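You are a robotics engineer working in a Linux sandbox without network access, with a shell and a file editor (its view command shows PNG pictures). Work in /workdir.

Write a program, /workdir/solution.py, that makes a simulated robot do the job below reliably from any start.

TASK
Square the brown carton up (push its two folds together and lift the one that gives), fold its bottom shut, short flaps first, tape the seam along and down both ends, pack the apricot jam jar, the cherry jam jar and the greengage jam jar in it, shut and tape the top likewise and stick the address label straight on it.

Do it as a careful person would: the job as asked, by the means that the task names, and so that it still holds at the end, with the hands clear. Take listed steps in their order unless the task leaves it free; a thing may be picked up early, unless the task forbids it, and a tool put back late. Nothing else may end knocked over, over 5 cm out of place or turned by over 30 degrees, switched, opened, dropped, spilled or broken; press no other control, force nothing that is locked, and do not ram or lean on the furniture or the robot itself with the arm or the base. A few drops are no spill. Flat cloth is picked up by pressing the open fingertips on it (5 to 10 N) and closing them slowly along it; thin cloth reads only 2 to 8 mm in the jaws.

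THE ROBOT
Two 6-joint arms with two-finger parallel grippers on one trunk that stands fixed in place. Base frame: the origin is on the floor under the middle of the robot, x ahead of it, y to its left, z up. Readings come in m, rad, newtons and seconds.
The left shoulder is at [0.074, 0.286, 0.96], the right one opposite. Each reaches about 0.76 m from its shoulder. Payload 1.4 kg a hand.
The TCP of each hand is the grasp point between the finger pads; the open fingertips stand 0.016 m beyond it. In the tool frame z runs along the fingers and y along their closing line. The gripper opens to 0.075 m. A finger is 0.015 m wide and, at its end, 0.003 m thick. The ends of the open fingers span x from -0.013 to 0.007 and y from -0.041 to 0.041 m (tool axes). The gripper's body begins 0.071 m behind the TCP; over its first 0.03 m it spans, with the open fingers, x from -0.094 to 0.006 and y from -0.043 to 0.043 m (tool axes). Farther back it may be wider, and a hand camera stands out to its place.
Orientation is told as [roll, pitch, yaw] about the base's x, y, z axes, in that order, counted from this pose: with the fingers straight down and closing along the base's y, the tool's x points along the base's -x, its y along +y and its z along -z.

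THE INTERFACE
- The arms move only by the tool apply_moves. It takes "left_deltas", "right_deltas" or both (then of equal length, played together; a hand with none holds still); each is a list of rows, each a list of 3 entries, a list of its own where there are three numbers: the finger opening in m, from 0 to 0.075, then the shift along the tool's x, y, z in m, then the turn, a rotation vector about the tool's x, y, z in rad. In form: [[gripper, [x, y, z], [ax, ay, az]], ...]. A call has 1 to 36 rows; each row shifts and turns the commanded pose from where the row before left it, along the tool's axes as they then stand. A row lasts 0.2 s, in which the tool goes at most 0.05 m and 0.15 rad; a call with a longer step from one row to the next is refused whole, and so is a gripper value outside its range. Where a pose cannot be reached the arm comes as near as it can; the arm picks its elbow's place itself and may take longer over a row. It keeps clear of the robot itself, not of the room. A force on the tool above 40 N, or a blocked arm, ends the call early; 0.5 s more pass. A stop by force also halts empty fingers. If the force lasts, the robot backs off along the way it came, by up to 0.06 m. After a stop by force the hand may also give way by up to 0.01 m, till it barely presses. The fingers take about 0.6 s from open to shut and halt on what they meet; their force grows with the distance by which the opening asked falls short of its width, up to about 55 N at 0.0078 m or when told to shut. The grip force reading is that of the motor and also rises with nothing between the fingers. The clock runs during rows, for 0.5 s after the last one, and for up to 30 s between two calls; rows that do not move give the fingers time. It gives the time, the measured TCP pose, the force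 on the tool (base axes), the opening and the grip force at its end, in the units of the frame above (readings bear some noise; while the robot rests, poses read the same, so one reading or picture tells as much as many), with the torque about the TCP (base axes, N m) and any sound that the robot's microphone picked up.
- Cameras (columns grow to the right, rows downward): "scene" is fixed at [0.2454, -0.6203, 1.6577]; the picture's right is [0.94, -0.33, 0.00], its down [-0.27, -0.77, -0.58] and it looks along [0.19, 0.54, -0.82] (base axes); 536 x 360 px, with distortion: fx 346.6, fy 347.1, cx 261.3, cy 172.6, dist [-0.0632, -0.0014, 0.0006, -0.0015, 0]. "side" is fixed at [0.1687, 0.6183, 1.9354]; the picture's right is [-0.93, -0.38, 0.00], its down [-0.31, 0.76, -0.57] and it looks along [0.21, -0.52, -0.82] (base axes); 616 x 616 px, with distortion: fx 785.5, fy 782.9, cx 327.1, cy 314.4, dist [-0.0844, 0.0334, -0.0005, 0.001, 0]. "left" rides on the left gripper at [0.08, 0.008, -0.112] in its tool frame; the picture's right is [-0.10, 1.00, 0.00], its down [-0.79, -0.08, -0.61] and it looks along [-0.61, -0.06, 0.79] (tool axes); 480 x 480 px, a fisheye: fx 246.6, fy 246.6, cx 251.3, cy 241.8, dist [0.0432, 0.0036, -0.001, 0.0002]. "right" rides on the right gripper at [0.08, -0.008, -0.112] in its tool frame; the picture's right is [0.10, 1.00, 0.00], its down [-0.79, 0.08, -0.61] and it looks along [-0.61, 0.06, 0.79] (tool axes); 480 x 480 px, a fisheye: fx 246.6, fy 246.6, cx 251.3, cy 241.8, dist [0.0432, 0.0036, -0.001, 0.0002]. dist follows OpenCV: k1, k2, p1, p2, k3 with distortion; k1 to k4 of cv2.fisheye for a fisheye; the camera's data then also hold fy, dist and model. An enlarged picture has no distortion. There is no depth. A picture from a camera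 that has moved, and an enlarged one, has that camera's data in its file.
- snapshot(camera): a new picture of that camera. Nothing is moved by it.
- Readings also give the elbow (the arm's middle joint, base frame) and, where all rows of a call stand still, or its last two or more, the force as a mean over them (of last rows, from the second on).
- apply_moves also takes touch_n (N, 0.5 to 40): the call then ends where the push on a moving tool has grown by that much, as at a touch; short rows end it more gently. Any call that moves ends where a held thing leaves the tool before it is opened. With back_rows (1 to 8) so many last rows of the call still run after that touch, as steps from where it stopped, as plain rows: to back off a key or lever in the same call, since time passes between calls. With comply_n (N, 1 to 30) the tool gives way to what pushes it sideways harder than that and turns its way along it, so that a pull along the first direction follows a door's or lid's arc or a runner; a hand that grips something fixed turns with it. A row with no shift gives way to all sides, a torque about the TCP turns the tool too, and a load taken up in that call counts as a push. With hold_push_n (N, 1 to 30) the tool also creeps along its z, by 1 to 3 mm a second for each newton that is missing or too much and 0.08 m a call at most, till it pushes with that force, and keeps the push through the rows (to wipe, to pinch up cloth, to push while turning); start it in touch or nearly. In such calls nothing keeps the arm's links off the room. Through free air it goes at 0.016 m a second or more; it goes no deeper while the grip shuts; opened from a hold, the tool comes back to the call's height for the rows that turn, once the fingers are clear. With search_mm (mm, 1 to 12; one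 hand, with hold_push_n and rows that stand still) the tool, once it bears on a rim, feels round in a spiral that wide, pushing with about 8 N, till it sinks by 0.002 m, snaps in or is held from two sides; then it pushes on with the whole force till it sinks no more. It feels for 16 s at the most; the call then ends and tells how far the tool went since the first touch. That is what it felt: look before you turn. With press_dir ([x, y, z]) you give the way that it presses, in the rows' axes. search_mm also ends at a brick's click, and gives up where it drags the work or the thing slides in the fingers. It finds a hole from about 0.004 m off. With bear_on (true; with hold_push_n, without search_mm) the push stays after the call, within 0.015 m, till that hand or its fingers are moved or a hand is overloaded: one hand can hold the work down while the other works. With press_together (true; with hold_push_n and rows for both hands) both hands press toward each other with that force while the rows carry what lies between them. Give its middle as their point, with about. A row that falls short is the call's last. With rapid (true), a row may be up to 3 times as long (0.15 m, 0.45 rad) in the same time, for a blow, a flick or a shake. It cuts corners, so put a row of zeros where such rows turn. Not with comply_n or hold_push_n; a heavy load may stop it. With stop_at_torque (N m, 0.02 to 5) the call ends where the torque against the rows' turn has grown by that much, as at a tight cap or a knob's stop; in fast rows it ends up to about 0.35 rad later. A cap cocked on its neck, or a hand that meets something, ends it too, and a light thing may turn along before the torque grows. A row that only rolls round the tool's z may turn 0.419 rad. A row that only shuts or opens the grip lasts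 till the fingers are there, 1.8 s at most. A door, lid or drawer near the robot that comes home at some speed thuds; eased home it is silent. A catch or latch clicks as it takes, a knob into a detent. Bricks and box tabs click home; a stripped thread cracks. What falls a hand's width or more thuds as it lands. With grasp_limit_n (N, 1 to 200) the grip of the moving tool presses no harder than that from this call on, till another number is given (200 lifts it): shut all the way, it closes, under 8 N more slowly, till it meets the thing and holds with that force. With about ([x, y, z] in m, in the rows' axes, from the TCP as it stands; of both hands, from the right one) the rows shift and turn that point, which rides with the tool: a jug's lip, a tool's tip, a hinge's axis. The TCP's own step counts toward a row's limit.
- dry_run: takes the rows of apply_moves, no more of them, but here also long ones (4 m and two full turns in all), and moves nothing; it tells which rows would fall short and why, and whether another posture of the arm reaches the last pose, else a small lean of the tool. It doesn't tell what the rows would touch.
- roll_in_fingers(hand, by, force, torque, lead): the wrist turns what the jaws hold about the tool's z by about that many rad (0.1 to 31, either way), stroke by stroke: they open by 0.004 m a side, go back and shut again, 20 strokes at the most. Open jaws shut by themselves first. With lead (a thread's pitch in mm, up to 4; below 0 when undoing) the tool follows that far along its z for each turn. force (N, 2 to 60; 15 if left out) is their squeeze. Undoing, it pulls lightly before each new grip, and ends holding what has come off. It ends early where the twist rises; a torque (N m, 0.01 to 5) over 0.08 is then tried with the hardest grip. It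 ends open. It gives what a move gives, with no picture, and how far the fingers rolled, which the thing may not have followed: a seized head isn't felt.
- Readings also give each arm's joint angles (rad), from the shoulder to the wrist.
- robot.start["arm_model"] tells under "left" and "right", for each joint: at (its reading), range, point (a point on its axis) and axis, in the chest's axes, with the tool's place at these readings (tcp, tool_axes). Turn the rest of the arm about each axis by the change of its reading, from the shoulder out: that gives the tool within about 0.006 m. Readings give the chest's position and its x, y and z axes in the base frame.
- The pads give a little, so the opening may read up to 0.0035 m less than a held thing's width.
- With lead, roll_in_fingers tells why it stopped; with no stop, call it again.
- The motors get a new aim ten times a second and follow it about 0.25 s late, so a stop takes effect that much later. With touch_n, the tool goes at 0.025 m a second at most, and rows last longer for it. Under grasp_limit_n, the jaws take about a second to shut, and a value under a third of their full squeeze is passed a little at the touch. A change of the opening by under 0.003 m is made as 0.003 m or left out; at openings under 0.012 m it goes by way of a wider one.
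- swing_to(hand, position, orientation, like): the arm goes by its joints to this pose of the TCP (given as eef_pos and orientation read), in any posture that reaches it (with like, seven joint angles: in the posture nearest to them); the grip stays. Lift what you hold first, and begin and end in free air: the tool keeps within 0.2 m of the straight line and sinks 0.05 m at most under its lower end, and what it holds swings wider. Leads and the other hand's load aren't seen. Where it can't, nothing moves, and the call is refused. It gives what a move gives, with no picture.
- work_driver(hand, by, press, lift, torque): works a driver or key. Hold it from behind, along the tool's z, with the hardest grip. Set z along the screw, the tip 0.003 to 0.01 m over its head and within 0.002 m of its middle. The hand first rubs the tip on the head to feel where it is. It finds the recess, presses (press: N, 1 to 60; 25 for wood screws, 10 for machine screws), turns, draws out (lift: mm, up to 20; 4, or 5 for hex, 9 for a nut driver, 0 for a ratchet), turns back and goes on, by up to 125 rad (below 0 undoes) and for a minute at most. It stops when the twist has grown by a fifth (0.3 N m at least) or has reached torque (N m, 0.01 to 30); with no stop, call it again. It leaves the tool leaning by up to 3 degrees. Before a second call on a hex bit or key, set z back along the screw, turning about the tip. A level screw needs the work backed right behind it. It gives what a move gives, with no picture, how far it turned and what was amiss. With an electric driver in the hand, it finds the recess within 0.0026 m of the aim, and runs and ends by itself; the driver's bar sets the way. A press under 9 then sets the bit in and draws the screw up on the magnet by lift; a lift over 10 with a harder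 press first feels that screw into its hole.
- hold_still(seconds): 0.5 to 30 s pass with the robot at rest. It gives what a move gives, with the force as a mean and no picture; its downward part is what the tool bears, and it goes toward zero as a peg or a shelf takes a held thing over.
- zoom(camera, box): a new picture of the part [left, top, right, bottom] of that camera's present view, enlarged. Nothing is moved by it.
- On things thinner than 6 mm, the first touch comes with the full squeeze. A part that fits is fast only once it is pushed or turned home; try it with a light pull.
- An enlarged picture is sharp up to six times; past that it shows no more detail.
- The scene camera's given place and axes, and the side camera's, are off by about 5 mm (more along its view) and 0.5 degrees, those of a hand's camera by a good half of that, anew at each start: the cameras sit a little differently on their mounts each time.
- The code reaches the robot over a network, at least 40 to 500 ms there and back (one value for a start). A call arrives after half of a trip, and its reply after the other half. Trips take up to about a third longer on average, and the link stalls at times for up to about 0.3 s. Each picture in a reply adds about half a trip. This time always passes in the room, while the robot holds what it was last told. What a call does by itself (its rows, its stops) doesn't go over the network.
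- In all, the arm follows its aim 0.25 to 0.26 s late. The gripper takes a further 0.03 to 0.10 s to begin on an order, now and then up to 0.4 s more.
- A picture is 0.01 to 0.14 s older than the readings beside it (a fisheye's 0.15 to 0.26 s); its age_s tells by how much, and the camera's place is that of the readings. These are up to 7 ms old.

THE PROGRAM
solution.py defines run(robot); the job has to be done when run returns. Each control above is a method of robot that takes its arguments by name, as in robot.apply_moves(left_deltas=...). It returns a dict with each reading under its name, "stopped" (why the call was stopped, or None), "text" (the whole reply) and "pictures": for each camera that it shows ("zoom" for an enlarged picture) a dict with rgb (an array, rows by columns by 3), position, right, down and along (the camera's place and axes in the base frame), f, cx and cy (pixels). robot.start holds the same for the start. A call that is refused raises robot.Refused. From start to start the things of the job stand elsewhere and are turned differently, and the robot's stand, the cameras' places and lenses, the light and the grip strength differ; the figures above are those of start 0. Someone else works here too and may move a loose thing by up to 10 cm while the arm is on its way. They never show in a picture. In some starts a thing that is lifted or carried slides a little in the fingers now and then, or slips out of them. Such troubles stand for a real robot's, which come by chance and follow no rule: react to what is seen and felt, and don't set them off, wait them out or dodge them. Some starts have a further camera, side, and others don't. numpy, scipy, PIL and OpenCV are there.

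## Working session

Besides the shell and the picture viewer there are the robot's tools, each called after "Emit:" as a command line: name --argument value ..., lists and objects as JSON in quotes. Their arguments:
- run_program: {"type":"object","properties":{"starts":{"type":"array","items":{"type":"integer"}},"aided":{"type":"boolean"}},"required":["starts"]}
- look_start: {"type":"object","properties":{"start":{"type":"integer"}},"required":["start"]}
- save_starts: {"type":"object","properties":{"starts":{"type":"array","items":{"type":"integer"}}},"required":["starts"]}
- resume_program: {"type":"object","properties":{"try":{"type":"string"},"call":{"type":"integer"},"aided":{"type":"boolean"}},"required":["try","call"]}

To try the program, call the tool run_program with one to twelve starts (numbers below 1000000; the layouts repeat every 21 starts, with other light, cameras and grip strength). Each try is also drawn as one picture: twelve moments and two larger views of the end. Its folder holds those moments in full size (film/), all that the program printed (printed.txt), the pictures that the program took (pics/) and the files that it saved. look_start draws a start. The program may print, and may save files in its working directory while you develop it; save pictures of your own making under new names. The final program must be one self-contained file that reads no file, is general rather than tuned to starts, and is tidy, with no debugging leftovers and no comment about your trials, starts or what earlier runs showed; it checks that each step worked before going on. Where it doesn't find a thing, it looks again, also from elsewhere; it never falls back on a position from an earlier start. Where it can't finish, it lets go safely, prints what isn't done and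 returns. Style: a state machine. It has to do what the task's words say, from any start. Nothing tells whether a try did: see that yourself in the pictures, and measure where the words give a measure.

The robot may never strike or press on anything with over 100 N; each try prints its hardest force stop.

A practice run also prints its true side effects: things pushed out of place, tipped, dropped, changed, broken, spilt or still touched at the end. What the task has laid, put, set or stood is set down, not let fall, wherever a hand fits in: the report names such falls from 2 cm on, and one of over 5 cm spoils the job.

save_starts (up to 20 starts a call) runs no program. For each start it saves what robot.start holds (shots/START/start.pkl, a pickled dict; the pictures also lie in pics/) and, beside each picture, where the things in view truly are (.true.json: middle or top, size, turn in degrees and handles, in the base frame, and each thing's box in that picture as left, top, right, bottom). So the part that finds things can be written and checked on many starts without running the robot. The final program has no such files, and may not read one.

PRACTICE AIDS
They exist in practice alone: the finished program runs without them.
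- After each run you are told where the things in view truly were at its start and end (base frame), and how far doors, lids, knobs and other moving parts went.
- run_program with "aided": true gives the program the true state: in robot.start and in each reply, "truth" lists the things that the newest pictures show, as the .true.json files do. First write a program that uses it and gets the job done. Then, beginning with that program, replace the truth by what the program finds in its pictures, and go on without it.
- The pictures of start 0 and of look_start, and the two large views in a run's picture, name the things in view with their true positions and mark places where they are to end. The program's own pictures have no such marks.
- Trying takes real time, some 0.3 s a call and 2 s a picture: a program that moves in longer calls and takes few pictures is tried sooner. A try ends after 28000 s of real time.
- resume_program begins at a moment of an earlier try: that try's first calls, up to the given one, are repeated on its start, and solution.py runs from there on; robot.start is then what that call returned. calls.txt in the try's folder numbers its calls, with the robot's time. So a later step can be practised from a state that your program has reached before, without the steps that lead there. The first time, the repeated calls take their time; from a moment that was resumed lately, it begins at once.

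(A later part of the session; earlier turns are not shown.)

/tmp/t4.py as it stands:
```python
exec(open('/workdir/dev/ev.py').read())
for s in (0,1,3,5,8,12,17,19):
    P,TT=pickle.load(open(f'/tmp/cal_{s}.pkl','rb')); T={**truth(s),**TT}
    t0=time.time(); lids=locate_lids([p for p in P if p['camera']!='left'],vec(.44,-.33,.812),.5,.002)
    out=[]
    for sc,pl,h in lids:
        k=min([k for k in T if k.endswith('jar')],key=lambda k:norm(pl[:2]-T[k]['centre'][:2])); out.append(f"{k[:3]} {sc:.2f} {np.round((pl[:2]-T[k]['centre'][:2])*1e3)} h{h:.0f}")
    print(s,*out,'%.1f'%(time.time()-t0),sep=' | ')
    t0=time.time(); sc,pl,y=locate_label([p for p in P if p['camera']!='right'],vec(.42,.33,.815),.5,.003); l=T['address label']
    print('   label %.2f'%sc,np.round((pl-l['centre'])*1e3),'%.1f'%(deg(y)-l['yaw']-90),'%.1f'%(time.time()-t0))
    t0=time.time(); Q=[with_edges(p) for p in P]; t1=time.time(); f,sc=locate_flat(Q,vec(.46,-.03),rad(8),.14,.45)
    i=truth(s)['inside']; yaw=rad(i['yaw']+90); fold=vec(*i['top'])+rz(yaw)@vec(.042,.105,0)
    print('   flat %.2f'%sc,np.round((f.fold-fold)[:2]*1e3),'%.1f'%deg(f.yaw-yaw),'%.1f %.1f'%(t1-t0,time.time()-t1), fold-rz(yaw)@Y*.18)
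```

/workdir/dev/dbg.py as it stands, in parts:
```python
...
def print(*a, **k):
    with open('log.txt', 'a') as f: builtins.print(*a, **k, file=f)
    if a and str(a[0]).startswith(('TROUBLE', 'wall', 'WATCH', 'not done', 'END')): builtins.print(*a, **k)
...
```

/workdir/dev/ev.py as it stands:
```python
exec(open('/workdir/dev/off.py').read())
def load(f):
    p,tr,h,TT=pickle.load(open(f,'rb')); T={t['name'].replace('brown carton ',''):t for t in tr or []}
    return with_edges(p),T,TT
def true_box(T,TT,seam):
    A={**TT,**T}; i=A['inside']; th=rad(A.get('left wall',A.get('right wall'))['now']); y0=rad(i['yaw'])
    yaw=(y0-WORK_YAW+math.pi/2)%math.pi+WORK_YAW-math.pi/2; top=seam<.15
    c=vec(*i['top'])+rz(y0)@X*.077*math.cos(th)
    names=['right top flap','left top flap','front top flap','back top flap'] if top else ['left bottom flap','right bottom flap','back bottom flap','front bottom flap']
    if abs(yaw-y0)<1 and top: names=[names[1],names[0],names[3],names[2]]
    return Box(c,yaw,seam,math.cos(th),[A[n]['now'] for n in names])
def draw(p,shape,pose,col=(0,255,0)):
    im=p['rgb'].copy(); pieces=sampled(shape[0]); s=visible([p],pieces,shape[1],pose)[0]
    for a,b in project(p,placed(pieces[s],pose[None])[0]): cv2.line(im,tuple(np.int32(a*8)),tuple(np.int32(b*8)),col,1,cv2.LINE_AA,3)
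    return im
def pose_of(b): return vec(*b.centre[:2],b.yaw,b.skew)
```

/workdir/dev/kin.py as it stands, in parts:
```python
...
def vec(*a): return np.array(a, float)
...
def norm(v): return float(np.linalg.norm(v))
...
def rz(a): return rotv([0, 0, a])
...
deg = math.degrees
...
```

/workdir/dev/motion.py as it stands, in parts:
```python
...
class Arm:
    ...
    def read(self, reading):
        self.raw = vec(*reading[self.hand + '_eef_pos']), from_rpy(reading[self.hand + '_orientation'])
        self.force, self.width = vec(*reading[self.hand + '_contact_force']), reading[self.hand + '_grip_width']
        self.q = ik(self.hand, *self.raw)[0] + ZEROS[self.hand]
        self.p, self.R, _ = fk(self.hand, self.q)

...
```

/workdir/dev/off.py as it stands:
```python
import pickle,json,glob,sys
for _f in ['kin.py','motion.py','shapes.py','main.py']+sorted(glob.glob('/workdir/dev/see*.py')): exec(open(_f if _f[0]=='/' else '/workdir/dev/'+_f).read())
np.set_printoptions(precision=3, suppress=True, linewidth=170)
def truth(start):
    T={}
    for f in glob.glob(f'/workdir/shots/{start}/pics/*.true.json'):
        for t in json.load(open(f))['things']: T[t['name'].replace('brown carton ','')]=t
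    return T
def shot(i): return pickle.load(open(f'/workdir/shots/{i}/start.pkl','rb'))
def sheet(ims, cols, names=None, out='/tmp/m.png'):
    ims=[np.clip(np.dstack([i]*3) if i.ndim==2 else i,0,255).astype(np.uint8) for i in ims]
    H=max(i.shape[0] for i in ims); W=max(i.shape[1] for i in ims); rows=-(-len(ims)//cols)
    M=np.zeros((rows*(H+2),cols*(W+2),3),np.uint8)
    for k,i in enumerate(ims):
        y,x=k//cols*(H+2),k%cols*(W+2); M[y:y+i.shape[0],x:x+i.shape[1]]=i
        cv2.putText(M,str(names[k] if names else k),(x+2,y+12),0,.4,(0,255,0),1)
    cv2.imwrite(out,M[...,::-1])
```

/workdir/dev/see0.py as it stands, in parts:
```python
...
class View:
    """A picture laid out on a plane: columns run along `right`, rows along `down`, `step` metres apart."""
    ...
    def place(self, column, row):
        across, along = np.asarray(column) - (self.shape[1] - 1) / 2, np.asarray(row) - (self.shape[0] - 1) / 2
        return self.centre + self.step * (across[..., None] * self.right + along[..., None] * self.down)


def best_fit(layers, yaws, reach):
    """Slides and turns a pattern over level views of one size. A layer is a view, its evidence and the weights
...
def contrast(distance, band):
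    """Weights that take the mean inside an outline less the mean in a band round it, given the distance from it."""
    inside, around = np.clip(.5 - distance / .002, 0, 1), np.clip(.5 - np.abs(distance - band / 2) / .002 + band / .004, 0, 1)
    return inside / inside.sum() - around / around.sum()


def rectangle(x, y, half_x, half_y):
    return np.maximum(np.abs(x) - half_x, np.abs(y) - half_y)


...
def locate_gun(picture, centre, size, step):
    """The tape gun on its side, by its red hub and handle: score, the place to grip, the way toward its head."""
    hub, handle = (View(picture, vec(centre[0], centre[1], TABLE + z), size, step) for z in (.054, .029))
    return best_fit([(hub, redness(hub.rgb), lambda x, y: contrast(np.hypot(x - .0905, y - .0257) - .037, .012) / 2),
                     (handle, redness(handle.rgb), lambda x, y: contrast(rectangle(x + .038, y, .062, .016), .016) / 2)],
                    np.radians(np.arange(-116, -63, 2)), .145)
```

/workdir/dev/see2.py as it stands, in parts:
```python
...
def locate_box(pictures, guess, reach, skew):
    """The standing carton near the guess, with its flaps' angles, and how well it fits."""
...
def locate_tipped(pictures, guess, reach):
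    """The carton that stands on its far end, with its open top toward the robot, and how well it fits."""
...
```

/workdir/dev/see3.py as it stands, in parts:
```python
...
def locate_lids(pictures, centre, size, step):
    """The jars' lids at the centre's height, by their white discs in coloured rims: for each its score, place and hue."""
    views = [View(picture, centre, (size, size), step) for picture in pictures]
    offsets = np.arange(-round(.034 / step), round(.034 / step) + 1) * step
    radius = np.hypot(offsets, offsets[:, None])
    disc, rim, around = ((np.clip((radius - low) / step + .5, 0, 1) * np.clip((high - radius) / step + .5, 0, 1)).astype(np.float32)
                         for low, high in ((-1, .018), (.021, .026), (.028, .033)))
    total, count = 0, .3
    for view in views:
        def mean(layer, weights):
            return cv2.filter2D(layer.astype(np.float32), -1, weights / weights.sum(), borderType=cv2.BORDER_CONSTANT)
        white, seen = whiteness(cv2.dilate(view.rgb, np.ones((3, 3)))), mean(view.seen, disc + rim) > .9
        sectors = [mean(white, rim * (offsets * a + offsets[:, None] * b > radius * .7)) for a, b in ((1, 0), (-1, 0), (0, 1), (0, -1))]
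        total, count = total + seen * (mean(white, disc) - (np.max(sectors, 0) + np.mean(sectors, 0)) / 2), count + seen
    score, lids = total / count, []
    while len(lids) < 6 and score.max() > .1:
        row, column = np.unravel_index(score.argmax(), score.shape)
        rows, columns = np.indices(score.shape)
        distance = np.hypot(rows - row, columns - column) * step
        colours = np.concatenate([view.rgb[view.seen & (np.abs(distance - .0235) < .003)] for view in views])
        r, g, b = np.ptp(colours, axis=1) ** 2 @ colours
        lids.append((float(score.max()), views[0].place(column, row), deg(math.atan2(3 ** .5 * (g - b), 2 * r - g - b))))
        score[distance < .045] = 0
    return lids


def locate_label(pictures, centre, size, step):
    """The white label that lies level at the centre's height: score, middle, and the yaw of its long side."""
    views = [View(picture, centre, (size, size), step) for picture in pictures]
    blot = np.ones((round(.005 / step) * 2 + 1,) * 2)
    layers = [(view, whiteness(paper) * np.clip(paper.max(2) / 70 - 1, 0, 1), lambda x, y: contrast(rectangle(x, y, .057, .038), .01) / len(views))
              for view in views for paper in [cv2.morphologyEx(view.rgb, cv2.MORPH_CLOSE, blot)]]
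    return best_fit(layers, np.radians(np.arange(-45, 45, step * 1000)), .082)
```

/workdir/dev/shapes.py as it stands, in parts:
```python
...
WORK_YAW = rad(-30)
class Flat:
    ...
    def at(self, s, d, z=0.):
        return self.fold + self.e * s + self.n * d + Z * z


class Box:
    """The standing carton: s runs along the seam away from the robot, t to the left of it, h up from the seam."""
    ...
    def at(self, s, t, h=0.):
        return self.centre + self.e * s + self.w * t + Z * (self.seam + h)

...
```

View /tmp/m1.png

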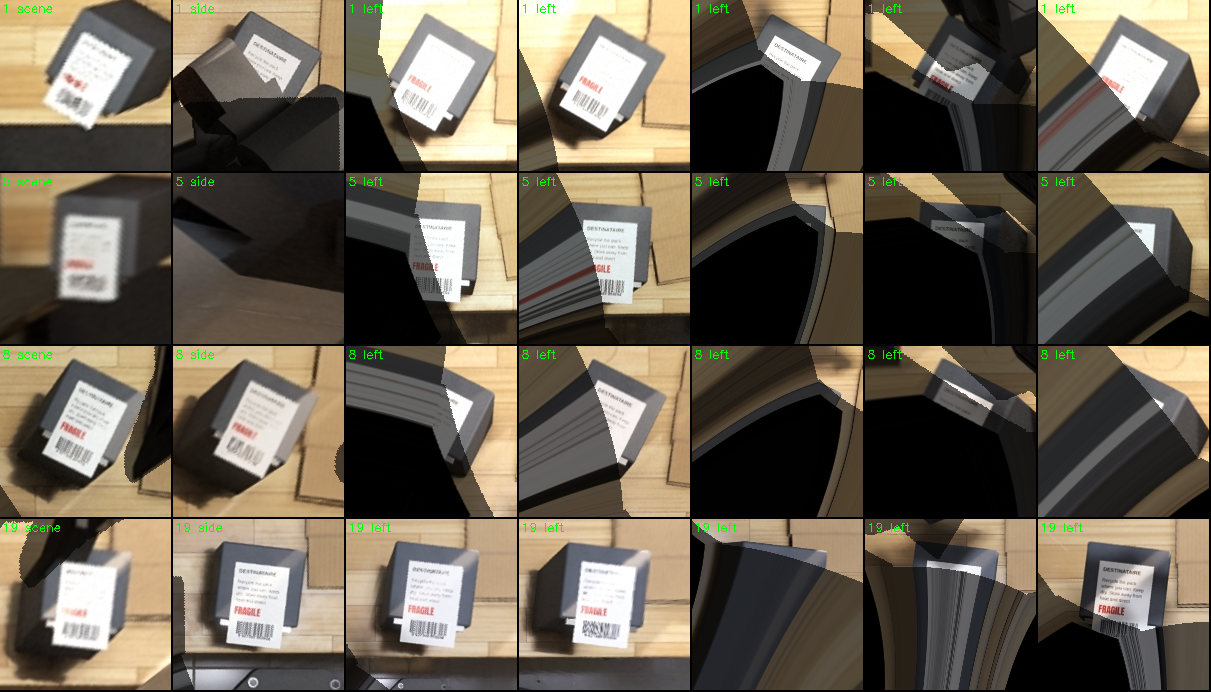

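View /tmp/m.png

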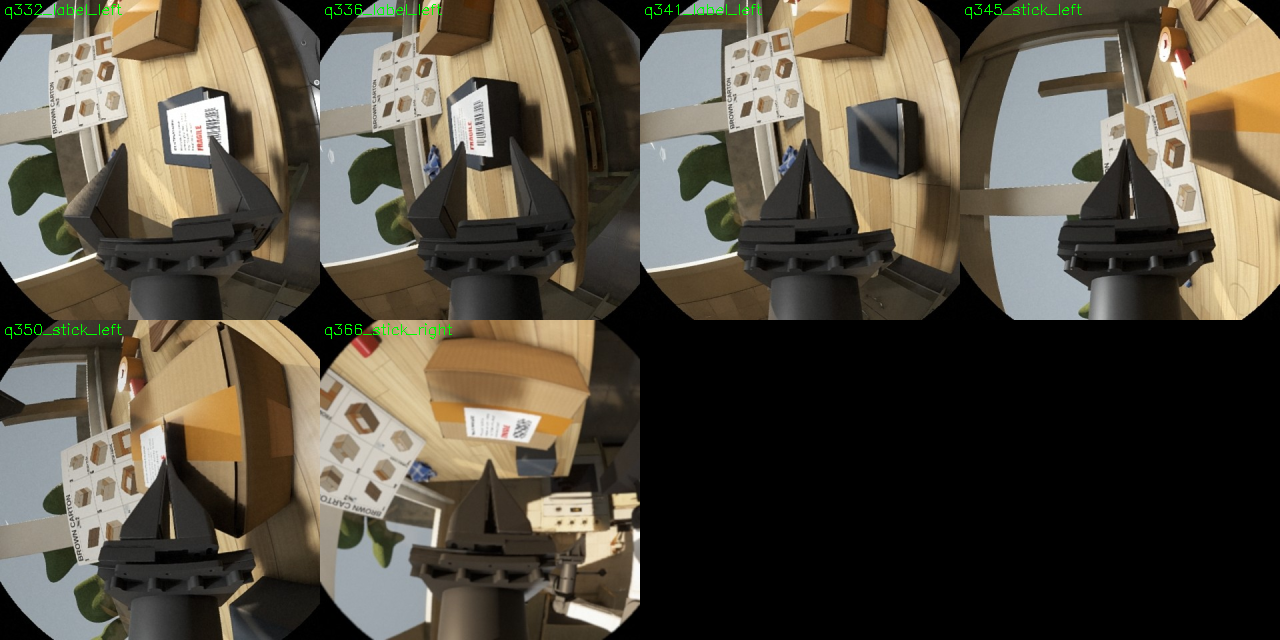

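```bash
cd /workdir/dev; python3 - <<'E'
s=open('see3.py').read()
s=s.replace("""        r, g, b = np.ptp(colours, axis=1) ** 2 @ colours
        lids.append((float(score.max()), views[0].place(column, row), deg(math.atan2(3 ** .5 * (g - b), 2 * r - g - b))))
""","""        r, g, b = colours[np.argsort(colours.min(1) / (colours.max(1) + 15) - np.ptp(colours, axis=1) / 1e3)[:len(colours) // 2]].T
        hue = np.median(np.arctan2(3 ** .5 * (g - b), 2 * r - g - b))
        lids.append((float(score.max()), views[0].place(column, row), deg(hue)))
""").replace("np.abs(distance - .0235) < .003","np.abs(distance - .0225) < .0025").replace("score.max() > .1:","score.max() > .2:")
i=s.index("    blot =")
s=s[:i]+'''    blot, layers = np.ones((round(.004 / step) * 2 + 1,) * 2), []
    for view in views:
        blue = cv2.morphologyEx(view.rgb[..., 2], cv2.MORPH_CLOSE, blot)
        paper = np.clip((blue + 10) / (cv2.dilate(blue, np.ones((round(.06 / step),) * 2)) + 10), .5, .9) * 2.5 - 1.25
        layers.append((view, paper * np.clip(blue / 60 - .5, 0, 1), lambda x, y: contrast(rectangle(x, y, .057, .038), .012) / len(views)))
    return best_fit(layers, yaw + np.radians(np.arange(-45, 45, step * 1000)), .084)
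'''
s=s.replace("def locate_label(pictures, centre, size, step):","def locate_label(pictures, centre, size, step, yaw=0.):")
open('see3.py','w').write(s)
s=open('/tmp/t4.py').read()
s=s[:s.index("    t0=time.time(); Q=")]+'''    print('      singles',*['%s %.2f %.0f|'%(p['camera'],r[0],norm(r[1]-l['centre'])*1e3) for p in P if p['camera']!='right' for r in [locate_label([p],vec(.42,.33,.815),.5,.003)]])
    print('      single lids',*[p['camera']+str([(round(sc,2),round(h)) for sc,pl,h in locate_lids([p],vec(.44,-.33,.812),.5,.002)]) for p in P if p['camera']!='left'][:4])
'''
open('/tmp/t4.py','w').write(s)
E
OMP_NUM_THREADS=1 timeout 500 python3 /tmp/t4.py
```

```text
0 | apr 0.59 [8. 5.] h31 | gre 0.52 [8. 5.] h51 | che 0.42 [10.  6.] h16 | 0.2
   label 0.63 [4. 1. 0.] 1.0 0.4
      singles scene 0.86 6| side 0.73 4| left 0.78 7| left 0.78 4| left 0.42 4| left 0.32 157| left 0.76 6|
      single lids scene[(0.44, 47), (0.33, 26), (0.28, 27), (0.28, 29), (0.22, 13)] side[(0.73, 31), (0.58, 13), (0.58, 50), (0.2, 9)] right[(0.56, 33), (0.43, 54), (0.21, 26)] right[(0.57, 32), (0.45, 50), (0.3, 31), (0.28, 28), (0.25, 37), (0.21, 25)]
1 | che 0.46 [9. 3.] h12 | gre 0.33 [10.  3.] h50 | apr 0.29 [7. 2.] h34 | 0.2
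   label 0.50 [ 4. -1.  0.] 1.0 0.3
      singles scene 0.81 7| side 0.53 257| left 0.64 4| left 0.84 4| left 0.32 4| left 0.30 312| left 0.59 8|
      single lids scene[(0.33, 14), (0.21, 49)] side[(0.67, 32), (0.61, 7), (0.47, 51), (0.28, 36), (0.25, 21), (0.2, 7)] right[(0.48, 52), (0.38, 25), (0.29, 20), (0.25, 35)] right[(0.45, 49), (0.43, 17), (0.3, 34), (0.23, 29), (0.22, 28), (0.2, 26)]
3 | apr 0.66 [3. 2.] h29 | gre 0.53 [3. 4.] h48 | che 0.49 [3. 4.] h21 | 0.2
   label 0.49 [ 6. -2.  0.] -1.0 0.3
      singles scene 0.61 9| side 0.91 6| left 0.78 6| left 0.81 6| left 0.25 194| left 0.31 191| left 0.31 292|
      single lids scene[(0.66, 28), (0.56, 23), (0.55, 44), (0.21, 49)] side[(0.62, 32), (0.51, 45), (0.35, 17)] right[(0.61, 30), (0.57, 53), (0.31, 24), (0.25, 30)] right[(0.53, 31), (0.48, 53), (0.3, 23), (0.26, 27), (0.26, 29), (0.23, 24)]
5 | che 0.75 [ 4. -2.] h8 | gre 0.64 [ 4. -0.] h49 | apr 0.62 [ 3. -2.] h31 | 0.3
   label 0.28 [-1. -8.  0.] 2.0 0.4
      singles scene 0.82 8| side 0.52 240| left 0.45 8| left 0.60 6| left 0.29 209| left 0.27 298| left 0.32 255|
      single lids scene[(0.63, 18), (0.63, 32), (0.5, 46)] side[(0.71, 53), (0.67, 31), (0.25, 25)] right[(0.58, 9), (0.48, 50), (0.48, 32), (0.2, 23)] right[(0.64, 10), (0.54, 49), (0.4, 31), (0.24, 9)]
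8 | che 0.54 [3. 4.] h12 | apr 0.54 [3. 5.] h28 | gre 0.35 [7. 4.] h42 | 0.2
   label 0.33 [6. 1. 0.] 0.0 0.3
      singles scene 0.83 3| side 0.76 3| left 0.36 124| left 0.42 6| left 0.33 212| left 0.28 318| left 0.27 318|
      single lids scene[(0.46, 30), (0.36, 20), (0.36, 51), (0.28, 32), (0.22, 56)] side[(0.57, 28), (0.41, 21), (0.28, 29), (0.26, 35)] right[(0.6, 28), (0.51, 9), (0.26, 48), (0.22, 22)] right[(0.68, 52), (0.59, 28), (0.53, 14), (0.24, 12), (0.21, 30)]
12 | gre 0.47 [4. 1.] h57 | apr 0.42 [5. 3.] h31 | che 0.41 [3. 0.] h14 | 0.2
   label 0.48 [ 8. -5.  0.] 2.0 0.4
      singles scene 0.85 9| side 0.36 2| left 0.82 12| left 0.80 9| left 0.29 152| left 0.28 260| left 0.45 5|
      single lids scene[(0.69, 29), (0.54, 49), (0.51, 20), (0.36, 39), (0.3, 25), (0.24, 24)] side[(0.41, 28), (0.31, 31), (0.29, 51), (0.27, 27), (0.26, 48), (0.24, 39)] right[(0.53, 63), (0.41, 8)] right[(0.49, 61), (0.44, 12), (0.35, 32), (0.22, 27)]
17 | che 0.60 [-9. -1.] h14 | apr 0.59 [-9.  0.] h28 | gre 0.48 [-10.   0.] h46 | 0.2
   label 0.42 [-11.  -2.   0.] 1.0 0.4
      singles scene 0.71 11| side 0.86 14| left 0.56 9| left 0.64 12| left 0.26 184| left 0.27 259| left 0.37 239|
      single lids scene[(0.55, 26), (0.28, 19), (0.24, 39), (0.2, 30)] side[(0.7, 28), (0.69, 13), (0.65, 41)] right[(0.67, 12), (0.64, 31), (0.52, 48), (0.27, 27)] right[(0.64, 30), (0.6, 12), (0.53, 47), (0.32, 26), (0.28, 25), (0.23, 34)]
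19 | apr 0.62 [-1.  2.] h30 | che 0.51 [-3.  4.] h19 | gre 0.31 [-2.  3.] h51 | 0.3
   label 0.51 [-1.  1.  0.] 1.0 0.4
      singles scene 0.75 1| side 0.80 1| left 0.74 1| left 0.75 1| left 0.28 185| left 0.34 165| left 0.43 2|
      single lids scene[(0.37, 21), (0.35, 31), (0.28, 13), (0.28, 26), (0.26, 27), (0.26, 26)] side[(0.72, 31), (0.55, 14), (0.51, 51), (0.32, 8), (0.3, 51)] right[(0.58, 30)] right[(0.51, 30), (0.31, 24), (0.25, 25), (0.25, 25), (0.23, 25)]
```

```bash
cd /workdir/dev; cat > /tmp/t5.py <<'E'
exec(open('/workdir/dev/ev.py').read())
ims=[];names=[]
for s in (1,3):
  for f in sorted(glob.glob(f'/workdir/runs/092_start{s}/q*aim_gun_left.pkl'))[1:]:
    p,tr,h,TT=pickle.load(open(f,'rb')); c=h['right'][0]+h['right'][1]@vec(.1965,.0333,-.004); Q=rz(WORK_YAW)
    v=View(p,c+Z*.05,(.2,.26),.0006,Q[:,1]*-1,-Z); im=v.rgb.copy(); r,k=int((.13+.05)/.0006),int(.1/.0006); cv2.circle(im,(k,r),3,(0,255,0)); ims.append(im); names.append(s)
sheet(ims,4,names)
for f in sorted(glob.glob('/workdir/runs/092_start3/q*pack_right.pkl')):
    p,T,TT=load(f); P=p['position']
    for z,c in (.812,vec(.38,-.35,.812)),(.808,vec(.44,.05,.808)):
        print(f[-22:],z,[(round(sc,2),round(h),np.round(pl[:2]*1e3).tolist()) for sc,pl,h in locate_lids([p],c,.36,.001)])
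    print('    ',{k[:3]:t['centre'] for k,t in T.items() if k.endswith('jar')})
for f in sorted(glob.glob('/workdir/runs/092_start3/q*turn_over_left.pkl')):
    p,T,TT=load(f); b,sc=locate_tipped([p],Box((.45,-.01),WORK_YAW,.2),.05); print(b.centre,deg(b.yaw),sc)
E
OMP_NUM_THREADS=1 timeout 300 python3 /tmp/t5.py; grep tipped ../runs/092_start3/log.txt; grep "roller error" ../runs/092_start[13]/log.txt
```

```text
t3/q230_pack_right.pkl 0.812 []
t3/q230_pack_right.pkl 0.808 []
     {'apr': [0.346, -0.297, 0.782], 'che': [0.348, -0.407, 0.782], 'gre': [0.432, -0.351, 0.782]}
t3/q232_pack_right.pkl 0.812 [(0.75, 11, [344.0, -403.0]), (0.28, 27, [344.0, -290.0]), (0.2, 26, [264.0, -187.0])]
t3/q232_pack_right.pkl 0.808 []
     {'apr': [0.346, -0.297, 0.782], 'che': [0.348, -0.407, 0.782], 'gre': [0.432, -0.351, 0.782]}
t3/q236_pack_right.pkl 0.812 [(0.49, 28, [344.0, -292.0])]
t3/q236_pack_right.pkl 0.808 []
     {'apr': [0.346, -0.297, 0.782], 'che': [0.348, -0.407, 0.782], 'gre': [0.432, -0.351, 0.782]}
t3/q243_pack_right.pkl 0.812 [(0.67, 48, [434.0, -344.0]), (0.65, 21, [350.0, -398.0])]
t3/q243_pack_right.pkl 0.808 []
     {'apr': [0.463, -0.019, 0.975], 'che': [0.348, -0.407, 0.782], 'gre': [0.432, -0.351, 0.782]}
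t3/q249_pack_right.pkl 0.812 [(0.63, 48, [432.0, -344.0])]
t3/q249_pack_right.pkl 0.808 []
     {'apr': [0.495, -0.031, 0.777], 'che': [0.348, -0.407, 0.782], 'gre': [0.432, -0.351, 0.782]}
t3/q251_pack_right.pkl 0.812 []
t3/q251_pack_right.pkl 0.808 []
     {'apr': [0.495, -0.031, 0.777], 'che': [0.348, -0.407, 0.782], 'gre': [0.432, -0.351, 0.782]}
t3/q253_pack_right.pkl 0.812 [(0.74, 6, [344.0, -408.0]), (0.67, 53, [426.0, -354.0]), (0.22, 25, [528.0, -381.0])]
t3/q253_pack_right.pkl 0.808 []
     {'apr': [0.495, -0.031, 0.777], 'che': [0.348, -0.407, 0.782], 'gre': [0.432, -0.351, 0.782]}
t3/q257_pack_right.pkl 0.812 [(0.76, 0, [347.0, -406.0]), (0.65, 55, [426.0, -350.0])]
t3/q257_pack_right.pkl 0.808 []
     {'apr': [0.495, -0.031, 0.777], 'che': [0.348, -0.407, 0.782], 'gre': [0.432, -0.351, 0.782]}
t3/q264_pack_right.pkl 0.812 []
t3/q264_pack_right.pkl 0.808 [(0.35, 11, [416.0, 66.0]), (0.23, 26, [404.0, -112.0]), (0.21, 30, [294.0, -78.0])]
     {'apr': [0.495, -0.031, 0.777], 'che': [0.433, -0.002, 0.975], 'gre': [0.432, -0.351, 0.782]}
t3/q270_pack_right.pkl 0.812 []
t3/q270_pack_right.pkl 0.808 [(0.5, 23, [450.0, -2.0]), (0.21, 31, [602.0, 27.0])]
     {'apr': [0.495, -0.031, 0.777], 'che': [0.441, 0.002, 0.774], 'gre': [0.432, -0.351, 0.782]}
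t3/q272_pack_right.pkl 0.812 []
t3/q272_pack_right.pkl 0.808 []
     {'apr': [0.495, -0.031, 0.777], 'che': [0.441, 0.002, 0.774], 'gre': [0.432, -0.351, 0.782]}
t3/q274_pack_right.pkl 0.812 [(0.52, 54, [428.0, -348.0])]
t3/q274_pack_right.pkl 0.808 []
     {'apr': [0.495, -0.031, 0.777], 'che': [0.441, 0.002, 0.774], 'gre': [0.432, -0.351, 0.782]}
t3/q278_pack_right.pkl 0.812 [(0.73, 57, [430.0, -348.0])]
t3/q278_pack_right.pkl 0.808 []
     {'apr': [0.495, -0.031, 0.777], 'che': [0.441, 0.002, 0.774], 'gre': [0.432, -0.351, 0.782]}
t3/q285_pack_right.pkl 0.812 [(0.24, 27, [542.0, -410.0])]
t3/q285_pack_right.pkl 0.808 [(0.26, 29, [602.0, 10.0])]
     {'apr': [0.495, -0.031, 0.777], 'che': [0.441, 0.002, 0.774], 'gre': [0.408, 0.017, 0.972]}
t3/q291_pack_right.pkl 0.812 [(0.25, 27, [542.0, -406.0])]
t3/q291_pack_right.pkl 0.808 [(0.59, 15, [438.0, 6.0]), (0.22, 29, [602.0, 8.0]), (0.22, 50, [380.0, 32.0])]
     {'apr': [0.495, -0.031, 0.777], 'che': [0.441, 0.002, 0.774], 'gre': [0.381, 0.032, 0.777]}
[ 0.468 -0.017  0.74 ] -32.69370916674262 0.2811211003809889
[ 0.461 -0.019  0.74 ] -34.931596579649295 0.20330102920869988
tipped [ 0.526 -0.057  0.849] -31.572849541247223
../runs/092_start1/log.txt:roller error [-7. -9.  7.]
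../runs/092_start3/log.txt:roller error [-2.  1. -3.]
```

View /tmp/m.png

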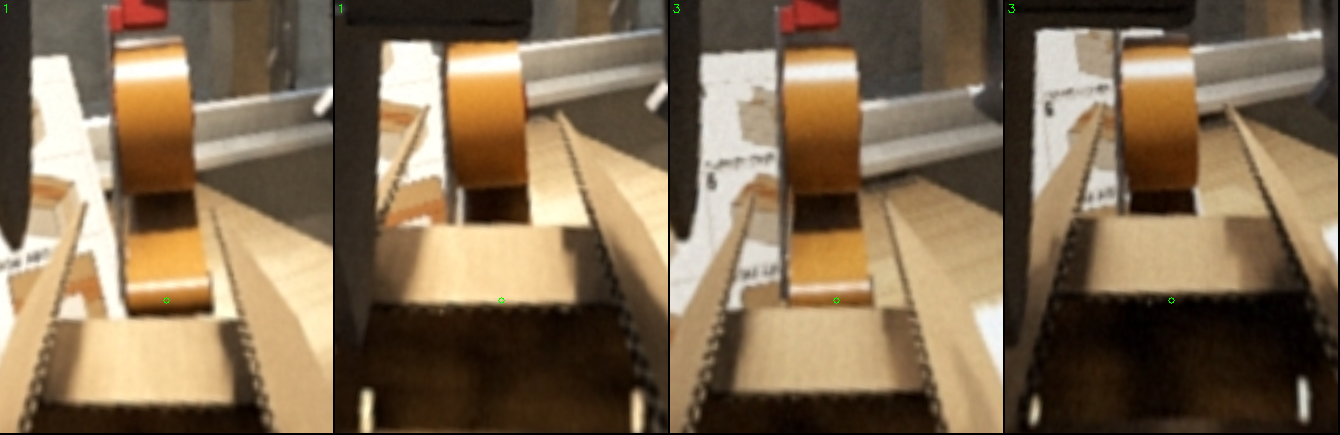

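```bash
cd /workdir/dev; cat > see3.py <<'E'


def locate_lids(pictures, centre, size, step):
    """The jars' lids at the centre's height, by their white discs in coloured rims: for each its score, place and hue."""
    def mean(layer, weights):
        return cv2.filter2D(layer.astype(np.float32), -1, (weights / weights.sum()).astype(np.float32), borderType=cv2.BORDER_CONSTANT)

    views = [View(picture, centre, (size, size), step) for picture in pictures]
    x = np.arange(-round(.028 / step), round(.028 / step) + 1) * step
    y = x[:, None]
    radius = np.hypot(x, y)
    disc, rim = (np.clip((radius - low) / step + .5, 0, 1) * np.clip((high - radius) / step + .5, 0, 1) for low, high in ((-1, .018), (.021, .025)))
    sectors = [x * math.cos(a) + y * math.sin(a) > radius * .8 for a in np.arange(6) * math.pi / 3]
    total, count = 0, .3
    for view in views:
        r, g, b = np.moveaxis(view.rgb, -1, 0)
        white = np.minimum(b / (np.maximum(r, g) + 10), 1)
        steps = np.array([mean(white, disc * (radius > .012) * sector) - mean(white, rim * sector) for sector in sectors])
        seen = mean(view.seen, disc + rim) > .9
        total, count = total + seen * np.sqrt(np.clip(np.sort(steps, 0)[:3].mean(0) * 2, 0, 1)) * mean(white, disc), count + seen
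    score, lids = total / count, []
    rows, columns = np.indices(score.shape)
    while len(lids) < 6 and score.max() > .15:
        row, column = np.unravel_index(score.argmax(), score.shape)
        distance = np.hypot(rows - row, columns - column) * step
        colours = np.concatenate([view.rgb[view.seen & (np.abs(distance - .0225) < .0025)] for view in views])
        r, g, b = colours[np.argsort(colours.min(1) / (colours.max(1) + 15) - np.ptp(colours, axis=1) / 1e3)[:len(colours) // 2]].T
        lids.append((float(score.max()), views[0].place(column, row), deg(np.median(np.arctan2(3 ** .5 * (g - b), 2 * r - g - b)))))
        score[distance < .045] = 0
    return lids


def locate_label(pictures, centre, size, step, yaw=0.):
    """The white label that lies level at the centre's height: score, middle, and the yaw of its long side."""
    views = [View(picture, centre, (size, size), step) for picture in pictures]
    blot, layers = np.ones((round(.004 / step) * 2 + 1,) * 2), []
    for view in views:
        blue = cv2.morphologyEx(view.rgb[..., 2], cv2.MORPH_CLOSE, blot)
        paper = np.clip((blue + 10) / (cv2.dilate(blue, np.ones((round(.06 / step),) * 2)) + 10), .5, .9) * 2.5 - 1.25
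        layers.append((view, paper * np.clip(blue / 60 - .5, 0, 1), lambda x, y: contrast(rectangle(x, y, .057, .038), .012) / len(views)))
    return best_fit(layers, yaw + np.radians(np.arange(-45, 45, step * 1000)), .084)


def locate_tape(picture, centre, across, along, length):
    """A strip of the orange tape that runs along through about that centre: how clearly it shows, and how far across it lies."""
    view = View(picture, centre, (.13, length), .001, across, along)
    r, g, b = np.moveaxis(view.rgb + 8, -1, 0)
    profile = (np.log(np.sqrt(r * g) / b) * view.seen).sum(0) / (view.seen.sum(0) + 1e-6)
    rise = np.convolve(profile, np.repeat([1., -1.], 8) / 8, 'valid')
    clear = np.convolve(view.seen.mean(0) > .25, np.ones(16), 'valid') > 15
    edges = np.array([rise[:-48], -rise[48:]]) * [clear[:-48], clear[48:]]
    score = edges.min(0) + edges.mean(0)
    return float(score.max() / 2), (score.argmax() - (len(score) - 1) / 2) * .001
E
cat > /tmp/t5.py <<'E'
exec(open('/workdir/dev/ev.py').read())
for s in (1,3):
  for f in sorted(glob.glob(f'/workdir/runs/092_start{s}/q*aim_gun_left.pkl'))[1:2]:
    p,T,TT=load(f); h=pickle.load(open(f,'rb'))[2]; c=h['right'][0]+h['right'][1]@vec(.1965,.0333,-.004); Q=rz(WORK_YAW)
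    tb=true_box(T,TT,.174); b,sc=locate_box([p],tb,.015,.05)
    sc2,off=locate_tape(p,c+Z*.01,Q[:,1],Z,.04); print(s,'tape',sc2,off,'box err t',(b.at(.14,0)-tb.at(.14,0))@b.w, np.round(np.array(b.angles)-tb.angles),sc)
for f in sorted(glob.glob('/workdir/runs/092_start3/q*tape_left.pkl')+glob.glob('/workdir/runs/092_start3/q196*.pkl')+glob.glob('/workdir/runs/092_start3/q197*.pkl')):
    p,T,TT=load(f); tb=true_box(T,TT,.174); b,sc=locate_box([p],tb,.015,.0); print(f[-22:],sc,np.round(b.angles),np.round((b.centre-tb.centre)*1e3))
    print('  top',[np.round(locate_tape(p,b.at(s,0),b.w,b.e,.03),3) for s in (-.085,-.04,0,.04,.085)],'near',[np.round(locate_tape(p,b.at(-.109,0,h),b.w,Z,.014),3) for h in (-.02,-.04,-.07)])
for f in sorted(glob.glob('/workdir/runs/092_start3/q*pack_right.pkl')):
    p,T,TT=load(f); P=p['position']; out=[]
    for z,c in (.812,vec(.38,-.35,.812)),(.808,vec(.44,.05,.808)):
        for sc,pl,h in locate_lids([p],c,.36,.001):
            k=min([k for k in T if k.endswith('jar')],key=lambda k:norm(pl[:2]-T[k]['centre'][:2])); d=norm(pl[:2]-T[k]['centre'][:2]); out.append(f"{k[:3] if d<.015 else 'XXX'} {sc:.2f} h{h:.0f}")
    print(f[-19:-14],*out,sep=' | ')
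for s in (0,1,3,5,8,12,17,19):
    P,TT=pickle.load(open(f'/tmp/cal_{s}.pkl','rb')); T={**truth(s),**TT}; out=[]
    for Q in [[p for p in P if p['camera']!='left']]+[[p] for p in P if p['camera']=='scene']+[[p] for p in P if p['camera']=='right'][:1]:
      for sc,pl,h in locate_lids(Q,vec(.44,-.33,.812),.5,.002):
        k=min([k for k in T if k.endswith('jar')],key=lambda k:norm(pl[:2]-T[k]['centre'][:2])); d=norm(pl[:2]-T[k]['centre'][:2]); out.append(f"{k[:3] if d<.02 else 'XXX'} {sc:.2f} h{h:.0f}")
      out.append('||')
    print(s,*out)
    for Q in [[p] for p in P if p['camera']!='left']:
        r=locate_gun(Q[0],vec(.66,-.26),(.5,.36),.002); print('     gun',Q[0]['camera'],'%.2f'%r[0],r[1][:2],round(deg(r[2])),end='')
    print()
E
OMP_NUM_THREADS=1 timeout 400 python3 /tmp/t5.py
```

```text
1 tape 0.445825547196401 -0.001 box err t 0.006510220922342394 [-0.  2. -1.  3.] 0.3437219327916163
3 tape 0.2762953927584477 0.004 box err t 0.005768023029485635 [ -1. -25.  -1.  -1.] 0.4715120492138369
rt3/q188_tape_left.pkl 0.3094554672140105 [70. 60. 48. 24.] [12. -3.  0.]
  top [array([0.445, 0.001]), array([0.467, 0.001]), array([0.271, 0.001]), array([0.433, 0.002]), array([0.442, 0.001])] near [array([0.286, 0.   ]), array([0.316, 0.   ]), array([0.14 , 0.001])]
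q196_tip_over_left.pkl 0.2844162102167175 [69. 61. 94. 54.] [11. -3.  0.]
  top [array([0.301, 0.001]), array([0.345, 0.   ]), array([0.273, 0.   ]), array([0.443, 0.   ]), array([ 0.436, -0.001])] near [array([0.287, 0.001]), array([0.269, 0.   ]), array([ 0.105, -0.001])]
197_tip_over_right.pkl 0.3880040771715908 [37. 24. 63. 78.] [3. 4. 0.]
  top [array([ 0.484, -0.002]), array([ 0.481, -0.002]), array([ 0.446, -0.002]), array([ 0.426, -0.003]), array([ 0.395, -0.004])] near [array([0.284, 0.029]), array([0.008, 0.033]), array([ 0.023, -0.031])]
q230_ | XXX 0.18 h32 | XXX 0.17 h33 | XXX 0.17 h33 | XXX 0.16 h38
q232_ | che 0.61 h11 | apr 0.49 h27 | XXX 0.25 h19 | XXX 0.23 h27 | XXX 0.16 h36 | XXX 0.15 h32 | XXX 0.19 h31 | XXX 0.17 h40 | XXX 0.16 h32
q236_ | apr 0.49 h29 | XXX 0.24 h30 | XXX 0.21 h23 | XXX 0.16 h21 | XXX 0.16 h11 | XXX 0.16 h25
q243_ | gre 0.59 h47 | che 0.54 h21 | XXX 0.20 h33 | XXX 0.19 h32 | XXX 0.18 h32 | XXX 0.16 h33 | XXX 0.19 h34 | XXX 0.18 h34 | XXX 0.17 h39 | XXX 0.16 h33 | XXX 0.16 h28
q249_ | gre 0.58 h47 | XXX 0.19 h30 | XXX 0.18 h28 | XXX 0.16 h31 | XXX 0.16 h27 | XXX 0.16 h33 | apr 0.44 h29 | XXX 0.20 h35 | XXX 0.20 h36 | XXX 0.17 h29
q251_ | XXX 0.20 h34 | XXX 0.18 h31 | XXX 0.18 h37 | XXX 0.15 h33
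q253_ | gre 0.63 h54 | che 0.61 h6 | XXX 0.27 h30 | XXX 0.26 h30 | XXX 0.24 h19 | XXX 0.22 h25
q257_ | gre 0.64 h57 | che 0.63 h0 | XXX 0.24 h27 | XXX 0.20 h32 | XXX 0.18 h36 | XXX 0.16 h26
q264_ | XXX 0.20 h30 | XXX 0.18 h34 | XXX 0.16 h33 | XXX 0.16 h34 | XXX 0.16 h35 | apr 0.34 h28 | XXX 0.28 h11 | XXX 0.22 h31 | XXX 0.21 h31 | XXX 0.21 h-1 | XXX 0.21 h29
q270_ | XXX 0.19 h30 | XXX 0.19 h31 | XXX 0.17 h31 | che 0.39 h13 | apr 0.30 h29 | XXX 0.22 h31 | XXX 0.22 h11 | XXX 0.16 h29 | XXX 0.16 h27
q272_ | XXX 0.20 h38 | XXX 0.19 h32 | XXX 0.18 h31
q274_ | gre 0.53 h51 | XXX 0.25 h30 | XXX 0.23 h23 | XXX 0.22 h29 | XXX 0.20 h32 | XXX 0.19 h16 | XXX 0.19 h40
q278_ | gre 0.59 h57 | XXX 0.18 h30 | XXX 0.18 h26 | XXX 0.16 h32 | XXX 0.15 h33 | XXX 0.15 h28
q285_ | XXX 0.24 h26 | XXX 0.18 h58 | XXX 0.17 h57 | XXX 0.16 h29 | XXX 0.16 h38 | XXX 0.16 h52 | XXX 0.16 h23
q291_ | XXX 0.20 h27 | gre 0.48 h50 | che 0.44 h14 | apr 0.25 h22 | XXX 0.17 h34 | XXX 0.17 h33 | XXX 0.17 h29
0 gre 0.64 h51 apr 0.62 h31 che 0.47 h16 XXX 0.24 h39 XXX 0.18 h36 XXX 0.18 h32 || gre 0.60 h47 che 0.30 h24 XXX 0.29 h29 XXX 0.23 h12 XXX 0.21 h27 XXX 0.19 h23 || apr 0.68 h33 gre 0.60 h48 XXX 0.15 h37 ||
     gun scene 0.88 [ 0.661 -0.283] -90     gun side 0.84 [ 0.661 -0.281] -90     gun right 0.67 [ 0.665 -0.281] -94     gun right 0.71 [ 0.669 -0.283] -96     gun right 0.56 [ 0.651 -0.285] -86     gun right 0.15 [ 0.701 -0.253] -76     gun right 0.69 [ 0.647 -0.281] -84
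1 che 0.63 h13 gre 0.62 h50 apr 0.55 h34 XXX 0.24 h40 XXX 0.19 h35 XXX 0.17 h38 || che 0.58 h15 gre 0.52 h49 apr 0.48 h33 XXX 0.22 h33 XXX 0.20 h27 XXX 0.20 h30 || gre 0.66 h48 che 0.66 h20 apr 0.56 h35 XXX 0.33 h25 XXX 0.30 h58 XXX 0.26 h41 ||
     gun scene 0.68 [ 0.661 -0.189] -90     gun side 0.85 [ 0.661 -0.181] -90     gun right 0.73 [ 0.665 -0.187] -94     gun right 0.70 [ 0.663 -0.191] -94     gun right 0.37 [ 0.643 -0.141] -116     gun right 0.21 [ 0.613 -0.037] -102     gun right 0.34 [ 0.669 -0.187] -92
3 apr 0.62 h29 gre 0.62 h48 che 0.52 h21 XXX 0.20 h32 XXX 0.17 h38 XXX 0.17 h27 || apr 0.49 h28 che 0.49 h23 gre 0.49 h44 XXX 0.17 h30 XXX 0.15 h23 XXX 0.15 h33 || gre 0.62 h49 apr 0.55 h30 XXX 0.30 h24 XXX 0.29 h31 XXX 0.27 h29 XXX 0.27 h28 ||
     gun scene 0.82 [ 0.605 -0.237] -90     gun side 0.82 [ 0.605 -0.237] -90     gun right 0.74 [ 0.611 -0.237] -94     gun right 0.71 [ 0.613 -0.239] -96     gun right 0.71 [ 0.607 -0.237] -94     gun right 0.15 [ 0.669 -0.247] -76     gun right 0.69 [ 0.613 -0.235] -96
5 che 0.73 h8 gre 0.72 h49 apr 0.68 h31 XXX 0.17 h15 XXX 0.16 h30 XXX 0.16 h0 || che 0.57 h18 apr 0.56 h32 gre 0.54 h46 XXX 0.31 h29 XXX 0.20 h30 || che 0.64 h9 gre 0.60 h46 apr 0.57 h32 XXX 0.23 h24 XXX 0.22 h14 XXX 0.20 h34 ||
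     gun scene 0.87 [ 0.657 -0.141] -90     gun side 0.84 [ 0.657 -0.141] -90     gun right 0.72 [ 0.665 -0.139] -94     gun right 0.71 [ 0.663 -0.139] -94     gun right 0.38 [ 0.645 -0.073] -116     gun right 0.69 [ 0.665 -0.135] -96     gun right 0.64 [ 0.665 -0.137] -96
8 che 0.55 h12 apr 0.54 h28 gre 0.42 h48 XXX 0.20 h32 XXX 0.19 h14 XXX 0.19 h32 || che 0.48 h22 gre 0.46 h50 apr 0.43 h29 XXX 0.27 h30 XXX 0.24 h32 XXX 0.20 h37 || che 0.57 h9 apr 0.57 h28 gre 0.44 h48 XXX 0.22 h23 XXX 0.19 h16 XXX 0.16 h35 ||
     gun scene 0.43 [ 0.591 -0.137] -82     gun side 0.17 [ 0.597 -0.187] -64     gun right 0.72 [ 0.611 -0.139] -94     gun right 0.70 [ 0.613 -0.141] -96     gun right 0.61 [ 0.607 -0.137] -92     gun right 0.38 [ 0.613 -0.131] -94     gun right 0.71 [ 0.613 -0.135] -96
12 gre 0.65 h57 che 0.59 h14 apr 0.48 h31 XXX 0.26 h38 XXX 0.19 h39 XXX 0.18 h37 || gre 0.55 h48 apr 0.54 h29 che 0.54 h20 XXX 0.26 h25 XXX 0.17 h32 XXX 0.16 h33 || gre 0.65 h63 che 0.64 h8 XXX 0.27 h44 XXX 0.17 h46 XXX 0.17 h39 XXX 0.16 h27 ||
     gun scene 0.85 [ 0.657 -0.239] -90     gun side 0.24 [ 0.481 -0.213] -82     gun right 0.72 [ 0.671 -0.239] -96     gun right 0.70 [ 0.665 -0.239] -96     gun right 0.52 [ 0.659 -0.241] -94     gun right 0.30 [ 0.675 -0.237] -92     gun right 0.71 [ 0.643 -0.247] -82
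17 che 0.58 h14 gre 0.53 h46 apr 0.48 h28 XXX 0.15 h30 || che 0.43 h22 XXX 0.32 h26 XXX 0.29 h8 XXX 0.29 h26 XXX 0.25 h28 XXX 0.22 h25 || che 0.65 h12 apr 0.61 h31 gre 0.56 h48 XXX 0.34 h26 XXX 0.28 h28 XXX 0.24 h26 ||
     gun scene 0.32 [ 0.591 -0.179] -84     gun side 0.81 [ 0.593 -0.191] -90     gun right 0.73 [ 0.599 -0.189] -94     gun right 0.71 [ 0.601 -0.191] -94     gun right 0.57 [ 0.595 -0.189] -92     gun right 0.35 [ 0.601 -0.183] -94     gun right 0.71 [ 0.603 -0.187] -96
19 apr 0.65 h30 che 0.60 h18 gre 0.50 h46 XXX 0.19 h32 XXX 0.16 h31 XXX 0.16 h30 || apr 0.46 h31 che 0.45 h23 gre 0.34 h42 XXX 0.29 h33 XXX 0.27 h30 XXX 0.26 h31 || apr 0.64 h30 XXX 0.33 h26 XXX 0.32 h25 XXX 0.27 h29 XXX 0.19 h-41 XXX 0.18 h7 ||
     gun scene 0.09 [ 0.481 -0.459] -76     gun side 0.85 [ 0.601 -0.287] -90     gun right 0.67 [ 0.607 -0.285] -94     gun right 0.71 [ 0.607 -0.289] -96     gun right 0.69 [ 0.603 -0.285] -94     gun right 0.15 [ 0.631 -0.239] -80     gun right 0.69 [ 0.589 -0.291] -84
```

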